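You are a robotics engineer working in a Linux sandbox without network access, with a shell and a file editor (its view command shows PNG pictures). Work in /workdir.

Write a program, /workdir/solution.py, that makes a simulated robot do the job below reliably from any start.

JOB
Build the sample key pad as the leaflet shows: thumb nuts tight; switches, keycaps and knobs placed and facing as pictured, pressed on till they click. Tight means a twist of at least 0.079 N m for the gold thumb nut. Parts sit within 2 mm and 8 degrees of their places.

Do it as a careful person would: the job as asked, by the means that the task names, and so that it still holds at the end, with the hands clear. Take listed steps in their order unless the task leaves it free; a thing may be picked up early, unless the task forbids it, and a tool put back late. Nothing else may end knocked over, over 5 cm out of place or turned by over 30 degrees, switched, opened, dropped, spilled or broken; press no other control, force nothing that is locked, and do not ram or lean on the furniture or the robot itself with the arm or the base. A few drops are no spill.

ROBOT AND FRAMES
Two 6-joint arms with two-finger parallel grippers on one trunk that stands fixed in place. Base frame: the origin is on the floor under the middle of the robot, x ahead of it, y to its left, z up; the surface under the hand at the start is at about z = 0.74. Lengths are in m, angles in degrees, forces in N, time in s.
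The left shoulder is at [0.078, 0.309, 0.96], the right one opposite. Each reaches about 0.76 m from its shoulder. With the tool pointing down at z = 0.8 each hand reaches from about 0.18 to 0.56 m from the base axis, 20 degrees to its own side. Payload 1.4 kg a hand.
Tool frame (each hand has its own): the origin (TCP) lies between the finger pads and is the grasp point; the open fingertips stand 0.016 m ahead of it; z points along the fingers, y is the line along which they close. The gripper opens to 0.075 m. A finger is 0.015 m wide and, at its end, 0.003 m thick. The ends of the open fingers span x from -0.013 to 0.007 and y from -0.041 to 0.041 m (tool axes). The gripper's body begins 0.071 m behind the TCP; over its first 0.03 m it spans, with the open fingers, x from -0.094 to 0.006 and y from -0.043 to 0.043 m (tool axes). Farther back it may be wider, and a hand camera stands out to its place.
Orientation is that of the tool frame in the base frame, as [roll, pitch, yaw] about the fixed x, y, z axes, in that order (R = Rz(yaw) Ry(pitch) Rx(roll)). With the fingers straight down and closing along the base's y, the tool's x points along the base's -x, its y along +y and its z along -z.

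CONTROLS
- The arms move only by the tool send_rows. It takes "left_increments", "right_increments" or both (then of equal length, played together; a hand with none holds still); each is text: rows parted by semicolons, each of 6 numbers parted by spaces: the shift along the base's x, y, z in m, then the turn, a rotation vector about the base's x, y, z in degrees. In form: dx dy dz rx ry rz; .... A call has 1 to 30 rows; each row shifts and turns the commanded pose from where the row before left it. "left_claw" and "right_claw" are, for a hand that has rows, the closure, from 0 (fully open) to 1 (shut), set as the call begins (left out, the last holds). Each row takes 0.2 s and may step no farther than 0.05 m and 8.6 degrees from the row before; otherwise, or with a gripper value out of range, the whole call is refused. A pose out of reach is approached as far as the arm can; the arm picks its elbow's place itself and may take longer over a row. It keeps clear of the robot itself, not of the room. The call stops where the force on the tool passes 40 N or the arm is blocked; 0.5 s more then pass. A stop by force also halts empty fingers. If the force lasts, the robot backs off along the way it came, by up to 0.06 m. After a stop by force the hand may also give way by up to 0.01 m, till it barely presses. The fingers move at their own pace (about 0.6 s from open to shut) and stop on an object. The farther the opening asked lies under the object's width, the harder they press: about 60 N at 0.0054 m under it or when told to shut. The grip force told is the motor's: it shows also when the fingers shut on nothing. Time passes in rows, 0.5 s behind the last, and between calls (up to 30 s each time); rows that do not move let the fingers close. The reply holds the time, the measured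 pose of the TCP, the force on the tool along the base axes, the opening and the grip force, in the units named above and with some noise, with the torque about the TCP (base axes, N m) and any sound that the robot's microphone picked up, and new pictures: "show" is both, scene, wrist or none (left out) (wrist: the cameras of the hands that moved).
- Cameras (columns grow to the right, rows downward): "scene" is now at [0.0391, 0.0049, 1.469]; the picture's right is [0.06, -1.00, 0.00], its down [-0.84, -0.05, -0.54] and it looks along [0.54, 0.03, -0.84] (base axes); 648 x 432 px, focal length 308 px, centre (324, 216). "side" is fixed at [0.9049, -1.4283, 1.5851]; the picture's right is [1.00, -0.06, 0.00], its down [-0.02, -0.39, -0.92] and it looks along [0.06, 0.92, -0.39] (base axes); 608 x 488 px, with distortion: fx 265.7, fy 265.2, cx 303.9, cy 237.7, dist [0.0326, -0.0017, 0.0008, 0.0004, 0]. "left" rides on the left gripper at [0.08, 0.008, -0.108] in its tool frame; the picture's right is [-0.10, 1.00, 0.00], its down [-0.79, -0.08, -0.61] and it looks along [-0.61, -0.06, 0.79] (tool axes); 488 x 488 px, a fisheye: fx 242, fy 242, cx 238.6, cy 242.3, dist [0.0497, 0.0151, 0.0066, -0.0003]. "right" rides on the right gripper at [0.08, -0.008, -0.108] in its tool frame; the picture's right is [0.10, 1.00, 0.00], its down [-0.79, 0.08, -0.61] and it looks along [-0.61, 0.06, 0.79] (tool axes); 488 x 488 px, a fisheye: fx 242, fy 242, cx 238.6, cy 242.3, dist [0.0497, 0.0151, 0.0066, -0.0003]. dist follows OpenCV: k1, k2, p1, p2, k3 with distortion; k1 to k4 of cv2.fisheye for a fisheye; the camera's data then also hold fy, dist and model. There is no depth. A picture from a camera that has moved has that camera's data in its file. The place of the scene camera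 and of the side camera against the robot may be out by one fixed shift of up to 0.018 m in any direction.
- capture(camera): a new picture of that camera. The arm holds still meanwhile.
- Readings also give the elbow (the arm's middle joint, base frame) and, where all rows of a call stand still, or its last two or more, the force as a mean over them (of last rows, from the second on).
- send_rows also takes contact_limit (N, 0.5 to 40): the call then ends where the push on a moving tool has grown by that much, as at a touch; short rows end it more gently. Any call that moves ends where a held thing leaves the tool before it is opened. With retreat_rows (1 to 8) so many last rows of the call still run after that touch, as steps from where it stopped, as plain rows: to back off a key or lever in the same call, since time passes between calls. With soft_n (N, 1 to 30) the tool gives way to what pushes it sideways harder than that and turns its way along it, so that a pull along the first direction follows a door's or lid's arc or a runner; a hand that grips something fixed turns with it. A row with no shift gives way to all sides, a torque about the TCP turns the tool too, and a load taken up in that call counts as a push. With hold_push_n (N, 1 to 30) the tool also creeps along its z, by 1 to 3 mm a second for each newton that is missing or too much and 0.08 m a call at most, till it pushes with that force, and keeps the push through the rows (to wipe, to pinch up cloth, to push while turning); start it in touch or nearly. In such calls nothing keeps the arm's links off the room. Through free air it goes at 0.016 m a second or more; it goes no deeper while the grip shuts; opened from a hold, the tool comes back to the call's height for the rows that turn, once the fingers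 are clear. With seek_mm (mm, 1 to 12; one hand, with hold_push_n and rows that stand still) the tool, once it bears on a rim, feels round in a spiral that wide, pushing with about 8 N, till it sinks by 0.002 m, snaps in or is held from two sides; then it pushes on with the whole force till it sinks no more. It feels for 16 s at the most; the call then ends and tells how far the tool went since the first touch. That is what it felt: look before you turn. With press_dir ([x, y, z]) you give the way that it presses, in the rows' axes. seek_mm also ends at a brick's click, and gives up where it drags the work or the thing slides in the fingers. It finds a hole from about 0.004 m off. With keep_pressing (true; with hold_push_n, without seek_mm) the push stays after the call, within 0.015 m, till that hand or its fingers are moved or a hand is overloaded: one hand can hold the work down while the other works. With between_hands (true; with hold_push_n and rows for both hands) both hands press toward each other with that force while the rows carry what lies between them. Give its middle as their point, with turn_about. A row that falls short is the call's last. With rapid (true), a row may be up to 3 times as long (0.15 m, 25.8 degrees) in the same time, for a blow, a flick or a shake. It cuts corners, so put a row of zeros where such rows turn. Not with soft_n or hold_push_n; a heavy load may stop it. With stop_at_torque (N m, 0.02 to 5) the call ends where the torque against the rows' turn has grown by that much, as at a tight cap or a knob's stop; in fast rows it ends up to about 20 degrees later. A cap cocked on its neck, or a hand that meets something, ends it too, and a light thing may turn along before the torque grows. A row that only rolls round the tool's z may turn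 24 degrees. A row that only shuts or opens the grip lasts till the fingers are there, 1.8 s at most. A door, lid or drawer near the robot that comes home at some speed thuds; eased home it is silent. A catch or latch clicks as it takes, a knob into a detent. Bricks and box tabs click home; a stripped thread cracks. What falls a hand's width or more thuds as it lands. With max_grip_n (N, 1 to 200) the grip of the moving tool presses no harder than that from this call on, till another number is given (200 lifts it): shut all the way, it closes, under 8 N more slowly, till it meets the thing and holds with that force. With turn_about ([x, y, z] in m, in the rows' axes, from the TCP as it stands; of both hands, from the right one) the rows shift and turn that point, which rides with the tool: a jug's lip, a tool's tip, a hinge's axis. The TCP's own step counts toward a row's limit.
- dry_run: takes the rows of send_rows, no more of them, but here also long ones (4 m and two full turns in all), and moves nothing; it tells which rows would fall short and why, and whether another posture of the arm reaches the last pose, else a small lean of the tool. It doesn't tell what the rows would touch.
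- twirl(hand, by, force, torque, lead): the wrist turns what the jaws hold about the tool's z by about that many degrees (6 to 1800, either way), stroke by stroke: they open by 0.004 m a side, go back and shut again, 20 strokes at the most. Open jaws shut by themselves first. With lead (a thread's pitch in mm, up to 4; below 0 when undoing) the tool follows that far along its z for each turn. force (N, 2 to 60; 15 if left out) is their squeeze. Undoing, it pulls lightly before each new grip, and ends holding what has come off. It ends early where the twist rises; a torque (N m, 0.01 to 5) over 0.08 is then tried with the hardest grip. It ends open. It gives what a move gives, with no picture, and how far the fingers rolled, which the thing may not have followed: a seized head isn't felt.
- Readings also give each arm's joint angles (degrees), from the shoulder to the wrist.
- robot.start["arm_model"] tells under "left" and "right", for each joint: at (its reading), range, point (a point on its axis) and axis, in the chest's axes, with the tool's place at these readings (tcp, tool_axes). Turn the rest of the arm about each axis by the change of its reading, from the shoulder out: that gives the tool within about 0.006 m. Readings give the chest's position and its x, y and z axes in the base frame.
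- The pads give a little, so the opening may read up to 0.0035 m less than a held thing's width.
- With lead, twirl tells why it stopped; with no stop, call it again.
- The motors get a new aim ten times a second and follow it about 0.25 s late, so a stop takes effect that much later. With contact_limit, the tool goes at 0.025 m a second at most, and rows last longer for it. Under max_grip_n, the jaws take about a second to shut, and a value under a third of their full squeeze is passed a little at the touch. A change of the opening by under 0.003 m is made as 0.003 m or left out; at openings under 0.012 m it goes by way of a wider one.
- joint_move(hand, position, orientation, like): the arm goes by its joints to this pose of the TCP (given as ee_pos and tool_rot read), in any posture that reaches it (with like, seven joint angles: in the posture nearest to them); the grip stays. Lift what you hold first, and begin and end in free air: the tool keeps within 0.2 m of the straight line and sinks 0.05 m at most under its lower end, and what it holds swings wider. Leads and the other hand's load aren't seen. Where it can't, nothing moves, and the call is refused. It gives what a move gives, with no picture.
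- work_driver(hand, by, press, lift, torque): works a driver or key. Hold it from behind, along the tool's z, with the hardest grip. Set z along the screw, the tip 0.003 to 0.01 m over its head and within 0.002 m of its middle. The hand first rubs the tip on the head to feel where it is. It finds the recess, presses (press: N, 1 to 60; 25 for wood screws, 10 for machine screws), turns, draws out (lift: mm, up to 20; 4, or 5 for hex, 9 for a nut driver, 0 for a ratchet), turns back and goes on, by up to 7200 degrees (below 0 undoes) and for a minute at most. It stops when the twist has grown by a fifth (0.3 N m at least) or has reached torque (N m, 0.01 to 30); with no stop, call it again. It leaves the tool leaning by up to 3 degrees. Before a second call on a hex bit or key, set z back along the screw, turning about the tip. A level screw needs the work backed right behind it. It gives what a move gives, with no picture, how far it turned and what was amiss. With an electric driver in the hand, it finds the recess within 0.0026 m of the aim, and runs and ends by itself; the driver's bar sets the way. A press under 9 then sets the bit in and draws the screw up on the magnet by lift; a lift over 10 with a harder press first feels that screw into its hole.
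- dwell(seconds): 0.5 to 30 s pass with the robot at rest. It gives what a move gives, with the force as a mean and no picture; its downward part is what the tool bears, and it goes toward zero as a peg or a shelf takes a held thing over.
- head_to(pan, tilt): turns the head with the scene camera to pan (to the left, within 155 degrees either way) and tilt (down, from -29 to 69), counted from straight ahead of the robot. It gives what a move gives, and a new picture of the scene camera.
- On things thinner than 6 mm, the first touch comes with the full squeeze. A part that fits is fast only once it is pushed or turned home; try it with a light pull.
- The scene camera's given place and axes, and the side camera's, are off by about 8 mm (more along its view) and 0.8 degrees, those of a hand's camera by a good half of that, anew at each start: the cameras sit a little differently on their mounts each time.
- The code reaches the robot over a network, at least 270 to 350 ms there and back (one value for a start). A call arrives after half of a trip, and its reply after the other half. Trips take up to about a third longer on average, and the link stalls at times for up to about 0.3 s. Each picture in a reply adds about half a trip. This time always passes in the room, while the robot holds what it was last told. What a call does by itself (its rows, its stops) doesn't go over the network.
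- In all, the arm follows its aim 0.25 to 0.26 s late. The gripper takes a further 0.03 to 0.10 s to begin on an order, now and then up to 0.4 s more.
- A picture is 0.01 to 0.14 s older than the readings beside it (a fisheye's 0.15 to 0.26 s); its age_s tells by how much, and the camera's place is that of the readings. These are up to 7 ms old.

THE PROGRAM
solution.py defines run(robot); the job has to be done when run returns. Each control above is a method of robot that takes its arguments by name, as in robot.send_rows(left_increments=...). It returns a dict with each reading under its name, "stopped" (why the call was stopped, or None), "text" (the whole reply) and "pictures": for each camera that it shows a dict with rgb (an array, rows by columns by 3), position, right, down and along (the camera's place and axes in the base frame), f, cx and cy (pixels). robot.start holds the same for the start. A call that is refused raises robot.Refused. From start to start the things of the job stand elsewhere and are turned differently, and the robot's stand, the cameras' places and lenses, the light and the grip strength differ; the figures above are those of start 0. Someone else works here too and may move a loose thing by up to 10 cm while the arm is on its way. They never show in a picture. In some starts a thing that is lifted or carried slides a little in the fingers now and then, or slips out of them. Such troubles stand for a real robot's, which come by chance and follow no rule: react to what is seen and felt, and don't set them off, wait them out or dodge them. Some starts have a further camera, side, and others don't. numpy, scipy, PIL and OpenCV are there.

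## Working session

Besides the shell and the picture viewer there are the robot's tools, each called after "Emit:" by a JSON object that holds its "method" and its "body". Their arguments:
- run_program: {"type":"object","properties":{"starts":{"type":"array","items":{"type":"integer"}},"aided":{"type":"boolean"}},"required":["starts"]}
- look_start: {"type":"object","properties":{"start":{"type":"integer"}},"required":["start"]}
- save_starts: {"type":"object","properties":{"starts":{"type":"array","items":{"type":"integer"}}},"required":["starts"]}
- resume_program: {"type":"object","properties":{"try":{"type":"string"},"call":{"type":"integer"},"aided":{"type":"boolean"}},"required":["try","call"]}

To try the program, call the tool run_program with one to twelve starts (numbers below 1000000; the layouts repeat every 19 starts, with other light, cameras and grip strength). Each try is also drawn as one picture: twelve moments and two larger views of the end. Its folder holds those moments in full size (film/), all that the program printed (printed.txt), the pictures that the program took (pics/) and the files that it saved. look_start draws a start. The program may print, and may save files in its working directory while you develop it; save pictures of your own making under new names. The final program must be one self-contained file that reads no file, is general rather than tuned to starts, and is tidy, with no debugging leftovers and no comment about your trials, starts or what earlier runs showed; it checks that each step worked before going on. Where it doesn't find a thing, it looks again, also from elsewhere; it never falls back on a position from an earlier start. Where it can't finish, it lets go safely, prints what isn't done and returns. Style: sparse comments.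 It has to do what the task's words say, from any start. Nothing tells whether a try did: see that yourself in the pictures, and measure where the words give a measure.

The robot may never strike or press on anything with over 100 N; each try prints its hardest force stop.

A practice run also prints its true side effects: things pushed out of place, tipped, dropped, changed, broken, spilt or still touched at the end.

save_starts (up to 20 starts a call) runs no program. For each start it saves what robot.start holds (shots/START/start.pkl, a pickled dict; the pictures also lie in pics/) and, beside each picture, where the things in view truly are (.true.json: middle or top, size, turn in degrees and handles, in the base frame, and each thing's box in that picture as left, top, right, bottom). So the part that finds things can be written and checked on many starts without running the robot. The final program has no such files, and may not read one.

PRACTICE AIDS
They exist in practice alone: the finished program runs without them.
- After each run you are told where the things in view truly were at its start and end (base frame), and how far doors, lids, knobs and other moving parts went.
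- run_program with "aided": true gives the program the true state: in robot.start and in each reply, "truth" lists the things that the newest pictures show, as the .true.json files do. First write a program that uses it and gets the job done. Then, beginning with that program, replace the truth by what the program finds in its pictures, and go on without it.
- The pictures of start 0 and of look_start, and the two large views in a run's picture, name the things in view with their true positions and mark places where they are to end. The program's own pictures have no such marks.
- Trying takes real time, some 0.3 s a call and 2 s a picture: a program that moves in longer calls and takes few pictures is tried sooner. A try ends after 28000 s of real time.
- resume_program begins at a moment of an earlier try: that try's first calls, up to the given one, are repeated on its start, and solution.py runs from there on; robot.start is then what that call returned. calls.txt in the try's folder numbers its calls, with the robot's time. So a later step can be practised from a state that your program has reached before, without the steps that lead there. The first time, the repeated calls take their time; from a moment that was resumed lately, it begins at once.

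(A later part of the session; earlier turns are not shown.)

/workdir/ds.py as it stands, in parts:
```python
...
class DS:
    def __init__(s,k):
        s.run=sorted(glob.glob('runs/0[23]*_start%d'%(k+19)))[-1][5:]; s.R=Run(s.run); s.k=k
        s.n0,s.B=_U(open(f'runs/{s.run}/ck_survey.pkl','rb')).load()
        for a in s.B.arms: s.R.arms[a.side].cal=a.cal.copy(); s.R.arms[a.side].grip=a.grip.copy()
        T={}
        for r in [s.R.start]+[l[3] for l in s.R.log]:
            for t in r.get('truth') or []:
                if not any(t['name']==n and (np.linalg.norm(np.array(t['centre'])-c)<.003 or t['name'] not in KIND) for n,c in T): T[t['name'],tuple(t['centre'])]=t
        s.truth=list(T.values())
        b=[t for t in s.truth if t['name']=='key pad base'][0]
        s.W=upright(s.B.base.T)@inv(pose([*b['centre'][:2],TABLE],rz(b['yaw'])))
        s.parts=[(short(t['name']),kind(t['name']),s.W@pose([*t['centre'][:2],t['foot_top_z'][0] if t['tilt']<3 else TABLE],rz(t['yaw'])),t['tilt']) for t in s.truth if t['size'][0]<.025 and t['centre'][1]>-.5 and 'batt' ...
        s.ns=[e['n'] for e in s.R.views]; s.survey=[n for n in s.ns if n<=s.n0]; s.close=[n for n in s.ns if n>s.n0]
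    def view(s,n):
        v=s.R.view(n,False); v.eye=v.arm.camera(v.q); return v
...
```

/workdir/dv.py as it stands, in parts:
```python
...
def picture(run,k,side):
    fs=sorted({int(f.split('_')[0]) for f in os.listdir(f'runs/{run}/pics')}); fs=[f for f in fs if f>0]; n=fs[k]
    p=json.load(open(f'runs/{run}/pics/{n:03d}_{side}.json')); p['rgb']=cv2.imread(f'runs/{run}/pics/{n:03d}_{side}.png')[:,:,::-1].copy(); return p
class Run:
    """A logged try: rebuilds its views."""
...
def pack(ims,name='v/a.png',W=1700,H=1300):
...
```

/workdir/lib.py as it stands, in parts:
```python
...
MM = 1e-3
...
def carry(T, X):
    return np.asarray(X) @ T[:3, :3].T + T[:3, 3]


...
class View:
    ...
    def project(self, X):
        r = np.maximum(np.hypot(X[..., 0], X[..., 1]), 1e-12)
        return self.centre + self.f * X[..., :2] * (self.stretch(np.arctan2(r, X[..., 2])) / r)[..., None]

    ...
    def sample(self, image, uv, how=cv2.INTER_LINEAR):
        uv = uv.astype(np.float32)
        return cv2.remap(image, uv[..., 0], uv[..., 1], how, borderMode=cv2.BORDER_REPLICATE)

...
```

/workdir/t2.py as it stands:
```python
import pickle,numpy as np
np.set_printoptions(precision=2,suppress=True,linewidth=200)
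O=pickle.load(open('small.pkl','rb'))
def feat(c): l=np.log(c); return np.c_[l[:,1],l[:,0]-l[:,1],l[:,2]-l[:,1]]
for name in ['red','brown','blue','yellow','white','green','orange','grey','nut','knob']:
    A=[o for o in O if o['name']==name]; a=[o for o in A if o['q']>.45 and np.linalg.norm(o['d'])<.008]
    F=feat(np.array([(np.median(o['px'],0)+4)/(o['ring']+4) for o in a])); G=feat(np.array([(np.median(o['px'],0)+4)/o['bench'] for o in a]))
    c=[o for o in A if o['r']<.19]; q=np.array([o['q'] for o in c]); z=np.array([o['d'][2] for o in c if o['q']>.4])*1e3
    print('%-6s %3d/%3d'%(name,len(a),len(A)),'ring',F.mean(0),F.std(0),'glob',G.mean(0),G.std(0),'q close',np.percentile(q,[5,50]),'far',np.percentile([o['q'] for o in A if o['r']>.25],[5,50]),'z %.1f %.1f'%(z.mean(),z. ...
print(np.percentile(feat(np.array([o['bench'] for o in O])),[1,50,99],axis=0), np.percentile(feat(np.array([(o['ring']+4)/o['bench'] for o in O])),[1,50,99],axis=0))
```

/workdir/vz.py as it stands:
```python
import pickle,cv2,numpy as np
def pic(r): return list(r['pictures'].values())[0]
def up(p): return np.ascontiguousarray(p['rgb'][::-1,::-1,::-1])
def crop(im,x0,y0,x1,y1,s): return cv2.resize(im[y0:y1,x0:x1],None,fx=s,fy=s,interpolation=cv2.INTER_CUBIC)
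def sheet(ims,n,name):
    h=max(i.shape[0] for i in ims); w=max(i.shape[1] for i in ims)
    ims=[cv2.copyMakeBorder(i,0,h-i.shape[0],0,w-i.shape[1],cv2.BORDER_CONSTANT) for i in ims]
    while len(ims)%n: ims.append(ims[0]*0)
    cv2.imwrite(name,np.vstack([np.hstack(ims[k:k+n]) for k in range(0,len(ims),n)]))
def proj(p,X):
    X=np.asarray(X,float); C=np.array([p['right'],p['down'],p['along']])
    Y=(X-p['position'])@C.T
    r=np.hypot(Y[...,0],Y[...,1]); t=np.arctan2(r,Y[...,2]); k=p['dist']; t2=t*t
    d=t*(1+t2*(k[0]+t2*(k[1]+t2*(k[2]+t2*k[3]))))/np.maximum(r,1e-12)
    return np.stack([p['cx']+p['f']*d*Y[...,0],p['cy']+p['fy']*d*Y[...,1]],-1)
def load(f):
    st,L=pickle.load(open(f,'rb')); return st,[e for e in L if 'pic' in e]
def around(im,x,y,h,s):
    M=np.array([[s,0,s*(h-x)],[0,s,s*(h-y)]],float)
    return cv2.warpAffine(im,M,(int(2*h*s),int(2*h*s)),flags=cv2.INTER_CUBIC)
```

```bash
cd /workdir && cat src/f_plan.py src/g_bench.py dev.py dv.py build.sh lib.sh
```

```text
# ---------------------------------------------------------------- the bench from above

CELL = 2 * MM
BENCH = np.array([[.18, -.44], [.76, .58]])
GRID = np.stack(np.meshgrid(*(np.arange(a, b, CELL) for a, b in BENCH.T), indexing='ij'), -1)
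LENGTHS = dict(base=(190, 50, 9), board=(186, 44, 2), plate=(188, 46, 4))


def disc(radius):
    n = 2 * int(round(radius / CELL)) + 1
    return cv2.getStructuringElement(cv2.MORPH_ELLIPSE, (n, n))


def hand_mask(view):
    """The pixels that the hand itself covers."""
    mask = np.zeros(view.rgb.shape[:2], np.uint8)
    for _, _, V in view.hand:
        a, b = np.triu_indices(len(V), 1)
        P = (V[a] + np.linspace(0, 1, 9)[:, None, None] * (V[b] - V[a])).reshape(-1, 3)
        P = P[unit(P)[:, 2] > .3]
        cv2.fillConvexPoly(mask, cv2.convexHull(view.project(P).round().astype(np.int32)), 1)
    return cv2.dilate(mask, np.ones((9, 9), np.uint8))


class Plan:
    """A picture laid flat on the bench, its colours counted in units of the bench's own."""

    def __init__(self, view, height=5 * MM):
        self.view, self.eye, self.level = view, view.arm.camera(view.q), TABLE + height
        X = carry(inv(self.eye), np.dstack([GRID, np.full(GRID.shape[:2], self.level)]))
        uv = view.project(X)
        self.range = np.linalg.norm(X, axis=2)
        self.slant = self.range / (self.eye[2, 3] - self.level)
        self.seen = view.inside(uv) & (view.sample(hand_mask(view), uv, cv2.INTER_NEAREST) == 0) & (self.slant < 1.9)
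        rgb = view.sample(view.rgb, uv) + 4
        self.bench = np.median(rgb[self.seen], 0)
        self.colour = rgb / self.bench

    def patches(self, kind):
        """The cells of each patch that has the colour of this long part."""
        r, g, b = self.colour.transpose(2, 0, 1)
        mask = dict(base=(r > 1.6 * g) & (r > 2.2 * b) & (r > .6), board=(b > 1.2 * g) & (b > 1.22 * r),
                    plate=(g < .62) & (r < 1.5 * b) & (b < 1.5 * r) & (b > .9 * g))[kind]
        mask = cv2.morphologyEx((mask & self.seen).astype(np.uint8), cv2.MORPH_CLOSE, disc(8 * MM))
        mask = cv2.morphologyEx(mask, cv2.MORPH_OPEN, disc(12 * MM))
        count, labels = cv2.connectedComponents(mask | cv2.dilate(mask, disc(16 * MM)) & ~self.seen)
        return [GRID[(labels == k) & (mask > 0)].astype(np.float32) for k in range(1, count)]

    def long_parts(self, kind):
        """Rough poses in the camera's frame of the patches that also have its size."""
        length, width, top = np.array(LENGTHS[kind]) * MM
        for cells in self.patches(kind):
            centre, size, angle = cv2.minAreaRect(cells)
            scale = length / (max(size) + CELL)
            if .8 < scale < 1.2 and .7 < min(size) * scale / width < 1.4:
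                middle = self.eye[:3, 3] + scale * (np.r_[centre, self.level] - self.eye[:3, 3])
                for half in (0, 180):
                    yield inv(self.eye) @ pose(middle - top * UP, rz(angle + half + 90 * (size[1] > size[0])))


# ---------------------------------------------------------------- finding things

SURVEY = [(.40, .32, .91, 0, 0, 0), (.52, .38, .91, 0, 15, 0), (.56, .22, .91, -10, 25, 0),
          (.50, .04, .90, -80, 0, 20), (.36, -.02, .89, -80, 0, 0), (.38, .12, .89, -10, 0, -10)]
GOOD = .62


def upright(T, z=TABLE):
    return pose([T[0, 3], T[1, 3], z], rz(yaw_of(T)))


def colours(view, T, points):
    """The picture's colours at points of a thing (mm), where the hand does not hide them."""
    X = carry(T, np.asarray(points, float) * MM)
    uv = view.project(X)
    shown = view.inside(uv) & ~hidden(view.hand, X, MM)
    return view.sample(view.rgb, uv[:, None])[:, 0], shown


def label_side(view, T):
    """Above zero if the base's white label shows where this pose has it, below if it shows opposite."""
    spots = np.array([[x, -22, DECK] for x in range(-72, -25, 4)])
    (a, seen_a), (b, seen_b) = (colours(view, T, spots * [s, s, 1]) for s in (1, -1))
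    white = [np.median(c[s, 2] / (c[s, 0] + 1)) > .6 if s.sum() > 2 else None for c, s in ((a, seen_a), (b, seen_b))]
    return sum(sign * (2 * w - 1) for sign, w in zip((1, -1), white) if w is not None)


class Thing:
    def __init__(self, name, kind):
        self.name, self.kind, self.shape, self.mark = name, kind, SHAPES[kind], None

    @property
    def T(self):
        return self.mark.T

    def rests(self, T, sigma=LOOSE):
        self.mark = Landmark(T, sigma)


class Bench:
    """What is known of the bench, and the looking that tells it."""

    def __init__(self, robot):
        self.robot, self.arms = robot, [Arm(robot, 'left'), Arm(robot, 'right')]
        self.calibration = Calibration(self.arms)
        self.base, self.board, self.plate = self.long = [Thing(k, k) for k in ('base', 'board', 'plate')]

    def use(self, arm):
        self.arms[arm is self.arms[0]].park()
        return arm

    def tour(self, arm):
        views = []
        for x, y, z, heading, pitch, roll in SURVEY:
            T = pose([x, y * arm.sign, z], facing(heading * arm.sign, pitch, roll * arm.sign))
            if arm.reaches(T) is not None:
                self.use(arm).travel(T, step=.045)
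                views.append(arm.snap())
        return views

    def spot_long(self, view, thing):
        """The best fit of a long part anywhere in the picture, or None."""
        poses = [T for T in Plan(view).long_parts(thing.kind) if thing is not self.base or label_side(view, T) >= 0]
        for rolls in ([0], [-30, -15, 15, 30])[:2 - (thing is self.base)]:
            fits = [view.locate(thing.shape, T @ pose(R=rx(roll)), spread(4, 5, 3), view.hand)
                    for T in poses for roll in rolls]
            fits = [f for f in fits if f.quality > GOOD and (thing is not self.base or label_side(view, f.T) > 0)]
            if fits:
                return max(fits, key=lambda f: f.quality)
        return None

    def look(self, arm, point, swing=0, lean=0, height=.23):
        """A picture of the point, or None if the arm has no such view of it."""
        T = arm.viewpoint(point, swing, lean, height)
        if T is not None:
            self.use(arm).travel(T, step=.045)
            return arm.snap()
        return None

    def hunt(self, thing, views):
        """Look more closely at the patches of a long part's colour till it is found. Returns the new pictures."""
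        arm, extra, tried = views[0].arm, [], []
        patches = [c for v in views for c in Plan(v).patches(thing.kind) if 250 < len(c) < 3500]
        for cells in sorted(patches, key=lambda c: abs(len(c) - 2100)):
            point = np.r_[cells.mean(0), TABLE]
            if sum(np.linalg.norm(point - p) < .06 for p in tried) < 2 and len(tried) < 8:
                tried.append(point)
                view = self.look(arm, point, (0, -60)[len(tried) % 2], height=.26)
                extra += [view] if view else []
                if view and self.spot_long(view, thing):
                    break
        return extra

    def calibrate(self, views, things):
        """Find the long parts in the pictures and fit the arms' errors to them."""
        seen = set()
        for thing in things:
            fits = [(v, self.spot_long(v, thing)) for v in views]
            for view, fit in sorted((p for p in fits if p[1]), key=lambda p: -p[1].quality):
                T = view.arm.camera(view.q) @ fit.T
                if thing.mark is None:
                    thing.rests(*((upright(T), FLAT) if thing is self.base else (T, LOOSE)))
                d = offset(thing.T, T)
                if np.linalg.norm(d[:3]) < .08 and np.linalg.norm(d[3:]) < .4:
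                    self.calibration.add(view, thing.mark, fit)
                    seen.add((view, thing))
        self.calibration.solve(3, 1e4)
        for sigma in (spread(4, 1.5), spread(2, .7)):
            for view in views:
                for thing in things:
                    if thing.mark and (view, thing) not in seen:
                        fit = view.locate(thing.shape, inv(view.arm.camera(view.q)) @ thing.T, sigma, view.hand)
                        if fit.quality > GOOD and fit.count > 100:
                            self.calibration.add(view, thing.mark, fit)
                            seen.add((view, thing))
            self.calibration.solve(3)

    def get_bearings(self):
        """Find the three long parts, and calibrate the left arm on them."""
        arm = self.arms[0]
        views = self.tour(arm)
        arm.find_fingers(views)
        for thing in self.long:
            if not any(self.spot_long(v, thing) for v in views):
                views += self.hunt(thing, views)
        self.calibrate(views, self.long)
        missing = [t.name for t in self.long if t.mark is None]
        if missing:
            raise Stuck('cannot find the ' + ' or the '.join(missing))
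        close = [self.look(arm, thing.T[:3, 3], swing, lean, .19) for thing, swing, lean in (
            (self.plate, -80, 0), (self.plate, 30, 25), (self.board, 60, 0), (self.board, -50, 20),
            (self.base, 70, 15), (self.base, 0, -10), (self.base, -70, 0))]
        close = [v for v in close if v]
        self.calibrate(close, self.long)
        arm.find_fingers(views + close)
        return views + close


# ================================================================ DEV ONLY
import pickle, os, time, traceback
np.set_printoptions(precision=2, suppress=True, linewidth=170)


class Rec:
    def __init__(self, robot):
        self.robot, self.start, self.Refused, self.n, self.log, self.truth = robot, robot.start, robot.Refused, 0, [], robot.start.get('truth')
        self.t = 0

    def __getattr__(self, name):
        if name.startswith('__'):

        def call(**kw):
            self.n += 1
            r = getattr(self.robot, name)(**kw)
            self.t = r.get('time_s', self.t)
            if r.get('truth'):
                self.truth = r['truth']
            self.log.append((self.n, name, kw, {k: v for k, v in r.items() if k != 'pictures'}))
            extra = [l for l in r.get('text', '').split('\n') if l and not l.startswith(('stops so far', 'left_', 'right_', 'time_s', 'chest', 'head pan', 'left joints', 'right joints'))]
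            if extra and name != 'capture':
                say('   >>', name, ' | '.join(extra)[:300])
            return r
        return call


REC = None
VIEWS = []


def say(*a):
    with open('dev.txt', 'a') as f:
        print('[%d %.0fs]' % (REC.n, REC.t), *a, file=f)


_snap = Arm.snap


def snap(self):
    v = _snap(self)
    v.n, v.fits = REC.n, []
    VIEWS.append(dict(n=REC.n, side=self.side, q=v.q, width=self.width, grip=self.grip.copy(), cal=self.cal.copy(), fits=v.fits))
    return v


Arm.snap = snap
_locate = View.locate


def locate(self, shape, T, sigma, blockers, *a, **k):
    f = _locate(self, shape, T, sigma, blockers, *a, **k)
    name = next((n for n, s in SHAPES.items() if s is shape), None)
    if name and hasattr(self, 'fits'):
        self.fits.append((name, T, f.T, f.quality, f.count))
    return f


View.locate = locate


_send = Arm.send
SENT = []


def send(self, commands, *a, **k):
    text = _send(self, commands, *a, **k)
    r = self.reply
    SENT.append((REC.n, self.side, self.command.copy(), self.q.copy(), np.r_[r[self.side + '_ft_force'], r[self.side + '_ft_torque']]))
    return text


Arm.send = send


class Pk(pickle.Pickler):
    def persistent_id(self, o):
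        if o is REC:
            return 'robot'
        for n, s in SHAPES.items():
            if o is s:
                return 'shape:' + n
        if isinstance(o, type) and globals().get(o.__name__) is o:
            return 'class:' + o.__name__


class Un(pickle.Unpickler):
    def persistent_load(self, k):
        return REC if k == 'robot' else SHAPES[k[6:]] if k.startswith('shape:') else globals()[k[6:]]


def checkpoint(job, name):
    with open('ck_%s.pkl' % name, 'wb') as f:
        Pk(f).dump((REC.n, job))
    say('checkpoint', name)


def restore(path):
    REC.n, job = Un(open(path, 'rb')).load()
    return job


def dev_run(robot, main):
    global REC
    REC = Rec(robot)
    t0 = time.time()
    try:
        main(REC)
    except BaseException:
        say(traceback.format_exc())
        print(traceback.format_exc()[-600:])
    finally:
        print('calls', REC.n, 'pictures', len(VIEWS), 'sim', REC.t, 'real', round(time.time() - t0))
        start = {k: v for k, v in robot.start.items()}
        pickle.dump((start, REC.log, VIEWS), open('log.pkl', 'wb'))
        pickle.dump(SENT, open('sent.pkl', 'wb'))
from lib import *
from vz import sheet,load,pickle,around,up
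np.set_printoptions(precision=2,suppress=True,linewidth=170)
def draw(v,sh,T,bl=(),s=4,pad=12,more=(),box=None):
    i=v.visible(sh,T,list(bl)); uv=v.project(carry(T,sh.points[i]))
    if not len(uv): uv=v.project(carry(T,sh.points))
    lo=np.floor(uv.min(0)-pad); hi=uv.max(0)+pad
    if box is not None: lo,hi=np.array(box[:2],float),np.array(box[2:],float)
    M=np.array([[s,0,-s*lo[0]],[0,s,-s*lo[1]]],float)
    im=cv2.warpAffine((255*(v.rgb[:,:,::-1]*v.gain/255).clip(0,1)**.8).astype(np.uint8),M,tuple(((hi-lo)*s).astype(int)),flags=cv2.INTER_CUBIC)
    for pts,col in [(uv,(0,255,255))]+[(v.project(carry(T2,s2.points[v.visible(s2,T2,list(b2))])),(255,0,255)) for s2,T2,b2 in more]:
        for u in ((pts-lo)*s).round().astype(int): cv2.rectangle(im,tuple(u),tuple(u+(s>3)),col,-1)
    return np.ascontiguousarray(im[::-1,::-1])
class Fake:
    def __init__(s,st): s.start=st
def mkview(arm,e):
    arm.read(e['r']); arm.robot.capture=lambda camera:{'pictures':{camera:e['pic']}}
    return arm.snap()
import json,os
def picture(run,k,side):
    fs=sorted({int(f.split('_')[0]) for f in os.listdir(f'runs/{run}/pics')}); fs=[f for f in fs if f>0]; n=fs[k]
    p=json.load(open(f'runs/{run}/pics/{n:03d}_{side}.json')); p['rgb']=cv2.imread(f'runs/{run}/pics/{n:03d}_{side}.png')[:,:,::-1].copy(); return p
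class Run:
    """A logged try: rebuilds its views."""
    def __init__(s,run):
        s.run=run; s.start,s.log,s.views=pickle.load(open(f'runs/{run}/log.pkl','rb'))
        if 'arm_model' not in s.start or len(s.start['pictures'])<3:
            import glob
            for f in sorted(glob.glob('runs/*_'+run.split('_')[1]+'/log.pkl'))[::-1]:
                st=pickle.load(open(f,'rb'))[0]
                if 'arm_model' in st and len(st['pictures'])>=3: s.start=st; break
        s.arms={k:Arm(Fake(s.start),k) for k in ('left','right')}; s.by={e['n']:e for e in s.views}
    def view(s,n,cal=True):
        e=s.by[n]; A=s.arms[e['side']]; A.width=e['width']; A.q=e['q']
        if cal: A.grip,A.cal=e['grip'].copy(),e['cal'].copy()
        A.robot.capture=lambda camera:{'pictures':{camera:picture(s.run,[x['n'] for x in s.views].index(n)-len(s.views),camera)}}
        v=A.snap(); v.n=n; v.fits=e['fits']; return v
    def show(s,n,scale=3,box=None,names=None,pad=25):
        v=s.view(n); F=[f for f in v.fits if names is None or f[0] in names]
        if not F: return draw(v,SHAPES['nut'],pose([0,0,9]),s=scale if box else 1,box=box or (0,0,488,400))
        if box is None:
            uv=np.vstack([v.project(carry(f[2],SHAPES[f[0]].points)) for f in F]); box=np.r_[uv.min(0)-pad,uv.max(0)+pad].clip(0,488)
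        im=draw(v,SHAPES[F[0][0]],F[0][2],v.hand,s=scale,box=box,more=[(SHAPES[f[0]],f[2],v.hand) for f in F[1:]])
        cv2.putText(im,f"{n} "+' '.join('%s %.2f'%(f[0],f[3]) for f in F),(3,14),0,.45,(255,255,255),1); return im
if 'pad' not in SHAPES: SHAPES['pad']=Shape().add(SHAPES['base']).add(SHAPES['board'], pose([0, 0, RAILS * MM])).add(SHAPES['plate'], pose([0, 0, (RAILS + BOARD_THICK) * MM]))
def pack(ims,name='v/a.png',W=1700,H=1300):
    out=np.zeros((H,W,3),np.uint8); x=y=h=0; w=0
    for im in ims:
        im=im[:H,:W]
        if x+im.shape[1]>W: x=0;y+=h;h=0
        if y+im.shape[0]>H: break
        out[y:y+im.shape[0],x:x+im.shape[1]]=im; x+=im.shape[1]; h=max(h,im.shape[0]); w=max(w,x)
    cv2.imwrite(name,out[:y+h,:w])
#!/bin/sh
# build.sh [experiment.py]: with an experiment -> dev build, without -> the final file
sh lib.sh
if [ -n "$1" ]; then cat lib.py dev.py "$1" > solution.py; else cat lib.py src/z_run.py > solution.py; fi
python3 -m py_compile solution.py
cat src/[a-y]_*.py > lib.py
```

```bash
cd /workdir && cat exp/h1.py exp/h2.py exp/survey.py; ls runs; ls runs/*/ck_survey.pkl
```

```text
def grasp(tip, heading, pitch=0, roll=0):
    R = facing(heading, pitch, roll)
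    return pose(np.array(tip) * MM - R @ TIP, R)


def see(view, thing, sigma=spread(2, 1), more=()):
    eye = view.arm.camera(view.q)
    fit = view.locate(thing.shape, inv(eye) @ thing.T, sigma, view.hand + list(more))
    say('see', thing.name, 'q %.2f n %d' % (fit.quality, fit.count), 'moved', mmdeg(offset(thing.T, eye @ fit.T)))
    if fit.quality > .45:
        thing.rests(eye @ fit.T)
    return fit


def mmdeg(d):
    return np.r_[d[:3] / MM, np.degrees(d[3:])]


def see_held(view, sigma=spread(1.5, 2)):
    arm = view.arm
    fit = view.locate(arm.held.shape, arm.grip @ arm.hold, sigma, view.hand)
    new = inv(arm.grip) @ fit.T
    say('held', arm.held.name, 'q %.2f n %d' % (fit.quality, fit.count), 'moved', mmdeg(offset(arm.hold, new)))
    if fit.quality > .35:
        arm.hold = new
    return moved(arm.held.shape.solids, arm.grip @ arm.hold)


def choose(arm, thing, Gs, goal):
    best = []
    for cost, G in Gs:
        qs = [arm.reaches(S) for T in (thing.T, goal) for S in (T @ G, lifted(T @ G, .03))]
        if all(q is not None for q in qs):
            best.append((cost - .2 * min(15, min(arm.slack(q) for q in qs)), G))
    say('grasps', len(best))
    return min(best, key=lambda b: b[0])[1]


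def pick(arm, thing, G, opening, force=200):
    arm.travel(lifted(thing.T @ G, .03), claw=opening)
    see(arm.snap(), thing, spread(3, 1.5))
    T = thing.T @ G
    arm.go(lifted(T, .012))
    arm.settle(lifted(T, .012), 1.5, 3)
    arm.go(T, step=.004)
    if abs(arm.miss(T, [TIP])[0, 2]) > MM:
        arm.go(lifted(T, .005), lifted(T, arm.miss(T, [TIP])[0, 2] / 2), step=.004)
    say('at grasp', arm.miss(T, [TIP]) / MM, arm.force)
    arm.held, arm.hold = thing, inv(arm.tool()) @ thing.T
    arm.jaws(0, force)
    say('gripped', arm.width, arm.reply[arm.side + '_grip_force'], arm.miss(T, [TIP]) / MM, arm.force)
    arm.go(lifted(T, .03), step=.01)
    see_held(arm.snap(), spread(2, 3))



def run(robot):
    dev_run(robot, main)


def small(B, name, kind, near=None):
    import json, glob
    things = [t for f in glob.glob('/workdir/shots/0/pics/*.true.json') for t in json.load(open(f))['things'] if t['name'] == name]
    t = min(things, key=lambda t: 0 if near is None else np.linalg.norm(np.array(t['centre'][:2]) - near))
    thing = Thing(name, kind)
    thing.rests(pose([t['centre'][0] + .014, t['centre'][1] + .003, TABLE], rz(t['yaw'])))
    return thing


def pick_small(arm, thing, G, opening):
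    arm.travel(lifted(thing.T @ G, .025), claw=opening)
    see(arm.snap(), thing, spread(6, .3, 5, 1))
    T = thing.T @ G
    arm.go(lifted(T, .012))
    see(arm.snap(), thing, spread(1.5, .3, 3, .7))
    T = thing.T @ G
    arm.go(T, step=.004)
    say('at grasp', arm.miss(T, [TIP]) / MM, arm.force)
    arm.snap()
    arm.jaws(0)
    say('gripped', arm.width, arm.reply[arm.side + '_grip_force'], arm.miss(T, [TIP]) / MM, arm.force)
    arm.held, arm.hold = thing, inv(arm.tool()) @ thing.T
    arm.hold[1, 3] = 0
    say('hold', mmdeg(offset(inv(G), arm.hold)))
    see_held(arm.snap(), spread(1.5, 1, 3, .5))
    arm.go(lifted(T, .03), step=.01)
    see_held(arm.snap(), spread(1, 1, 2, .5))
    say('hold', mmdeg(offset(inv(G), arm.hold)))



PAD = Shape().add(SHAPES['base']).add(SHAPES['board'], pose([0, 0, RAILS * MM])).add(SHAPES['plate'], pose([0, 0, (RAILS + BOARD_THICK) * MM]))
SHAPES['pad'] = PAD


def truth(name, near=None):
    ts = [t for t in REC.truth or [] if t['name'] == name]
    return [(t['centre'], t['yaw'], t['tilt']) for t in ts]


def pad_of(B):
    pad = Thing('pad', 'pad')
    pad.rests(B.plate.T @ pose([0, 0, -(RAILS + BOARD_THICK) * MM]))
    return pad


def both(arm, pad, seat, held_sigma=spread(.5, 1, 2, .3)):
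    v = arm.snap()
    solids = see_held(v, held_sigma)
    see(v, pad, spread(2, .5, 1), solids)
    rel = offset(pad.T @ seat, arm.tool() @ arm.hold)
    say('   part off seat', mmdeg(rel))
    return rel


def where(arm, pad, seat, tag=''):
    say('  ', tag, mmdeg(offset(pad.T @ seat, arm.tool() @ arm.hold)), 'F', arm.force, 'T', arm.reply[arm.side + '_ft_torque'], 'w %.1f' % (arm.width / MM))


def level(T):
    """The nearest pose of a part that stands upright."""
    return pose(T[:3, 3], rz(yaw_of(T)))


def resync(arm, T):
    q = arm.solve(T)
    N = arm.chain(q)[0]
    r = arm.robot.joint_move(hand=arm.side, position=N[:3, 3].round(4).tolist(),
                             orientation=Rotation.from_matrix(N[:3, :3]).as_euler('xyz', degrees=True).round(2).tolist(),
                             like=np.degrees(np.insert(q, 2, 0)).round(1).tolist())
    arm.read(r)
    arm.believe(q)
    say('resync', np.degrees(q - arm.q))


STIFF = np.array([80., 80, 80, 10, 10, 10])


def jac(arm, p):
    _, pivots, axes = arm.chain(arm.bent(arm.q))
    return np.vstack([np.cross(axes, p - pivots).T, axes.T])


def drop(arm, depth, force=2):
    lever = jac(arm, carry(arm.tool(), TIP))[2, 1]
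    goal = arm.command.copy()
    goal[1] = arm.q[1] + LAG[1] - depth / lever - force * lever / STIFF[1]
    arm.send([arm.command + s * (goal - arm.command) for s in (.33, .67, 1, 1)])


def press(arm, force, point, T=None):
    q = arm.q if T is None else arm.solve(T)
    dq = jac(arm, carry(arm.tool(), point))[2] * -force / STIFF
    goal = q + dq + LAG * np.array([0, 1, 1, 0, 0, 0]) * np.sign(dq)
    return arm.send([arm.command + s * (goal - arm.command) for s in (.25, .5, .75, 1, 1, 1)])


def pick2(arm, thing, G, opening):
    arm.travel(lifted(thing.T @ G, .025), claw=opening)
    see(arm.snap(), thing, spread(6, .3, 5, 1))
    T = thing.T @ G
    for k in range(4):
        arm.go(lifted(T, .012), T, step=.004)
        if k == 0:
            see(arm.snap(), thing, spread(1.5, .3, 3, .7))
            T = thing.T @ G
        m = arm.miss(T, [TIP])[0] / MM
        say('at grasp', m, arm.force)
        if abs(m[2]) < .9 and np.hypot(*m[:2]) < 2.5:
            break
    arm.jaws(0)
    say('gripped', arm.width, arm.reply[arm.side + '_grip_force'], arm.miss(T, [TIP]) / MM, arm.force)
    arm.held, arm.hold = thing, inv(arm.tool()) @ thing.T
    arm.hold[1, 3] = 0
    say('hold', mmdeg(offset(inv(G), arm.hold)))
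    arm.go(lifted(T, .03), step=.01)
    see_held(arm.snap(), spread(1.5, 1, 3, .4))
    say('hold', mmdeg(offset(inv(G), arm.hold)))


def trial(arm, pad, seat, rim, n, forces, name, radius=1.):
    rng = np.random.default_rng(1)
    def goal(dx=0, dy=0, dz=0):
        return pad.T @ seat @ pose(np.array([dx, dy, dz]) * MM) @ inv(arm.hold)
    def off():
        return mmdeg(offset(pad.T @ seat, arm.tool() @ arm.hold))
    arm.travel(goal(dz=rim + 10), height=.82)
    both(arm, pad, seat)
    arm.go(goal(dz=rim + 3), step=.004)
    both(arm, pad, seat)
    for k in range(n):
        dx, dy = rng.normal(size=2) * radius
        arm.go(goal(dx, dy, rim + 9), goal(dx, dy, rim + 1.5), step=.003)
        a = off()
        drop(arm, 4 * MM)
        b = off()
        say('peck', a[[0, 1, 2, 5]], b[[0, 1, 2, 5]], 'F %.1f' % arm.force[2])
        if k == n // 2:
            both(arm, pad, seat)
    for k in range(12 if forces else 0):
        arm.go(goal(0, 0, rim + 9), goal(0, 0, rim + 1.5), step=.003)
        a = off()
        drop(arm, 4 * MM)
        b = off()
        say('last', a[[0, 1, 2, 5]], b[[0, 1, 2, 5]], 'F %.1f' % arm.force[2])
        if b[2] < rim - 2:
            break
    both(arm, pad, seat)
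    for f in forces:
        text = press(arm, f, arm.hold[:3, 3])
        where(arm, pad, seat, 'push %s' % f)
        if 'heard' in text:
            break
    press(arm, 1, arm.hold[:3, 3])
    both(arm, pad, seat)
    say(truth(name), truth('switch plate'))


def let_go(arm, opening):
    arm.jaws(opening)
    arm.held = None
    arm.go(lifted(arm.tool(), .03), step=.008)


def spin(arm, axis, start, a0, a1, push, z, step=8., wait=0, **options):
    """Turn the tool, which stood at start, about the upright through axis."""
    n = int(abs(a1 - a0) / step) + 1
    way, loads = [arm.q], []
    for a in np.linspace(a0, a1, n + 1)[1:]:
        T = pose(axis + z * UP) @ pose(R=rz(a)) @ pose(-axis) @ start
        q = arm.solve(T, way[-1])
        _, pivots, axes = arm.chain(arm.bent(q))
        way.append(q)
        loads.append(np.cross(axes, axis - pivots)[:, 2] * -push / STIFF)
    commands = [c + l for c, l in zip(arm.lead(way[1:]), loads)]
    return arm.send([arm.q] * wait + commands, **options)


SURVEY = [(.36, .30, .90, 0, 0, 0), (.52, .42, .90, 10, 15, 0), (.54, .30, .89, -85, 0, 0), (.60, .24, .89, -10, 35, 0),
          (.53, .06, .89, -90, 0, 20), (.36, -.02, .88, -90, 0, 0), (.40, .14, .88, 30, -10, 0), (.33, .16, .88, -30, 0, -15)]


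def main(robot):
    arms = [Arm(robot, s) for s in ('left', 'right')]
    for arm, other in (arms, arms[::-1]):
        other.park()
        for x, y, z, h, p, r in SURVEY:
            T = pose([x, y * arm.sign, z], facing(h * arm.sign, p, r * arm.sign))
            if arm.reaches(T) is None:
                say('unreachable', x, y)
                continue
            arm.travel(T, step=.045)
            say('miss', arm.miss(T, [TIP]) / MM, np.degrees(arm.command - arm.q))
            arm.snap()


def run(robot):
    dev_run(robot, main)
002_start0
003_start0
003_start7
004_start18
004_start9
005_start3
006_start3
007_start18
008_start0
008_start15
008_start2
008_start8
009_start0
010_start0
011_start0
012_start0
013_start0
014_start0
015_start0
016_start0
017_start0
018_start0
019_start0
020_start0
021_start0
022_start0
023_start0
024_start0
025_start0
026_start0
028_start19
029_start20
029_start21
029_start22
029_start23
029_start24
029_start25
029_start26
029_start27
029_start28
029_start29
029_start30
029_start31
030_start27
030_start32
030_start33
030_start34
030_start35
030_start36
030_start37
031_start31
032_start26
032_start28
032_start31
032_start36
033_start31
runs/028_start19/ck_survey.pkl
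runs/029_start20/ck_survey.pkl
runs/029_start21/ck_survey.pkl
runs/029_start22/ck_survey.pkl
runs/029_start23/ck_survey.pkl
runs/029_start24/ck_survey.pkl
runs/029_start25/ck_survey.pkl
runs/029_start26/ck_survey.pkl
runs/029_start28/ck_survey.pkl
runs/029_start29/ck_survey.pkl
runs/029_start30/ck_survey.pkl
runs/029_start31/ck_survey.pkl
runs/030_start27/ck_survey.pkl
runs/030_start32/ck_survey.pkl
runs/030_start33/ck_survey.pkl
runs/030_start34/ck_survey.pkl
runs/030_start35/ck_survey.pkl
runs/030_start36/ck_survey.pkl
runs/030_start37/ck_survey.pkl
```

```bash
cd /workdir && export OMP_NUM_THREADS=1 OPENBLAS_NUM_THREADS=1 && sed -i "s#s.run=sorted(glob.glob('runs/0\[23\]\*_start%d'%(k+19)))\[-1\]\[5:\]#s.run=sorted(glob.glob('runs/0[23]*_start%d/ck_survey.pkl'%(k+19)))[-1].split('/')[1]#" ds.py && grep -n "s.run=" ds.py && sh lib.sh && time python3 t1.py && python3 t2.py
```

```text
11:        s.run=sorted(glob.glob('runs/0[23]*_start%d/ck_survey.pkl'%(k+19)))[-1].split('/')[1]; s.R=Run(s.run); s.k=k
1062
red     74/ 79 ring [-0.84  0.91  0.03] [0.18 0.17 0.03] glob [-0.87  0.9   0.03] [0.2  0.17 0.03] q close [0.59 0.69] far [0.59 0.7 ] z -2.4 2.5
brown   83/ 86 ring [-0.69  0.44 -0.15] [0.16 0.07 0.08] glob [-0.72  0.42 -0.15] [0.17 0.07 0.08] q close [0.56 0.66] far [0.6  0.69] z -0.7 3.4
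blue    78/ 81 ring [-0.53 -0.25  0.51] [0.13 0.09 0.06] glob [-0.56 -0.27  0.51] [0.15 0.1  0.06] q close [0.6 0.7] far [0.58 0.73] z -1.2 2.4
yellow  72/ 75 ring [-0.06  0.31 -0.91] [0.14 0.03 0.24] glob [-0.09  0.3  -0.91] [0.14 0.02 0.24] q close [0.53 0.7 ] far [0.61 0.72] z 0.8 2.5
white   83/ 88 ring [0.08 0.14 0.03] [0.15 0.01 0.04] glob [0.05 0.12 0.04] [0.15 0.01 0.02] q close [0.47 0.6 ] far [0.55 0.68] z -1.2 4.2
green   85/ 89 ring [-0.2  -0.57 -0.37] [0.13 0.06 0.04] glob [-0.22 -0.59 -0.37] [0.13 0.06 0.04] q close [0.67 0.79] far [0.64 0.82] z 0.2 3.2
orange  92/ 92 ring [-0.44  0.67 -0.56] [0.17 0.05 0.1 ] glob [-0.45  0.66 -0.56] [0.19 0.05 0.1 ] q close [0.72 0.82] far [0.73 0.87] z -0.5 1.9
grey    98/103 ring [-0.21  0.11  0.1 ] [0.18 0.01 0.06] glob [-0.24  0.09  0.12] [0.17 0.02 0.02] q close [0.32 0.65] far [0.42 0.7 ] z -0.5 2.3
nut    197/203 ring [-0.21  0.29 -0.5 ] [0.24 0.02 0.05] glob [-0.26  0.27 -0.51] [0.23 0.02 0.05] q close [0.66 0.8 ] far [0.64 0.79] z 0.1 2.9
knob   134/166 ring [0.03 0.11 0.1 ] [0.16 0.02 0.02] glob [0.   0.09 0.1 ] [0.17 0.03 0.02] q close [0.36 0.49] far [0.54 0.65] z -1.4 3.4
[[ 4.66 -0.18 -0.19]
 [ 4.97 -0.12 -0.14]
 [ 5.25 -0.04 -0.06]] [[-0.23 -0.06 -0.02]
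 [-0.03 -0.01 -0.  ]
 [ 0.16  0.01  0.14]]
real	0m52.592s
user	0m50.834s
sys	0m2.284s
```

```bash
cd /workdir && export OMP_NUM_THREADS=1 OPENBLAS_NUM_THREADS=1 && cat > t3.py <<'E'
from ds import *
O=pickle.load(open('small.pkl','rb'))
g=np.stack(np.meshgrid(np.linspace(-10,10,200),np.linspace(10,-10,200)),-1)
acc={}
for k in range(19):
    A=[o for o in O if o['k']==k and o['r']<.2 and o['q']>.5 and o['slant']<1.35]
    if not A: continue
    D=DS(k)
    for o in A:
        v=D.view(o['n']); top=dict(cap=10.5,nut=14,knob=16,switch=10.8)[o['kind']]
        im=v.sample(v.rgb,v.project(carry(o['T'],np.dstack([g,np.full((200,200),top)])*MM)),cv2.INTER_CUBIC)/o['bench']
        acc.setdefault(o['name'],[]).append(im)
ims=[]
for n in ['white','green','orange','grey','nut','knob','red','yellow']:
    m=(np.mean(acc[n],0)*130).clip(0,255).astype(np.uint8)[:,:,::-1]; m=cv2.resize(m,None,fx=1.5,fy=1.5); m[::30,::30]=(0,0,255); m[1::30,::30]=(0,0,255); ims.append(m); print(n,len(acc[n]))
pack(ims,W=1200)
E
python3 t3.py
cat > t4.py <<'E'
from dv import *
import glob
for run in sorted(glob.glob('runs/032_*')):
    R=Run(run[5:]); ns=[e['n'] for e in R.views]; out=[]
    for i,(a,b) in enumerate(zip(ns,ns[1:])):
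        if b==a+1:
            A,B=[cv2.GaussianBlur(picture(run[5:],j-len(ns),R.by[a]['side'])['rgb'].astype(np.float32).mean(2),(0,0),1.2) for j in (i,i+1)]
            d=np.abs(A/A.mean()-B/B.mean()); out.append(np.percentile(d,99.8))
    out=np.array(out); print(run,len(out),np.percentile(out,[5,50,90])*100,np.sort(out)[-6:]*100)
E
python3 t4.py
```

```text
white 31
green 37
orange 34
grey 40
nut 80
knob 36
red 27
yellow 33
runs/032_start26 72 [2.37 4.11 8.24] [14.67 21.07 23.58 24.08 28.08 29.42]
runs/032_start28 75 [1.62 2.8  6.57] [ 8.06  8.56 10.12 46.3  96.36 97.59]
runs/032_start31 72 [ 2.67  4.38 13.07] [16.78 16.78 17.57 20.94 21.34 29.21]
runs/032_start36 72 [ 2.15  3.33 11.15] [13.11 13.3  13.9  15.99 19.73 26.87]
```

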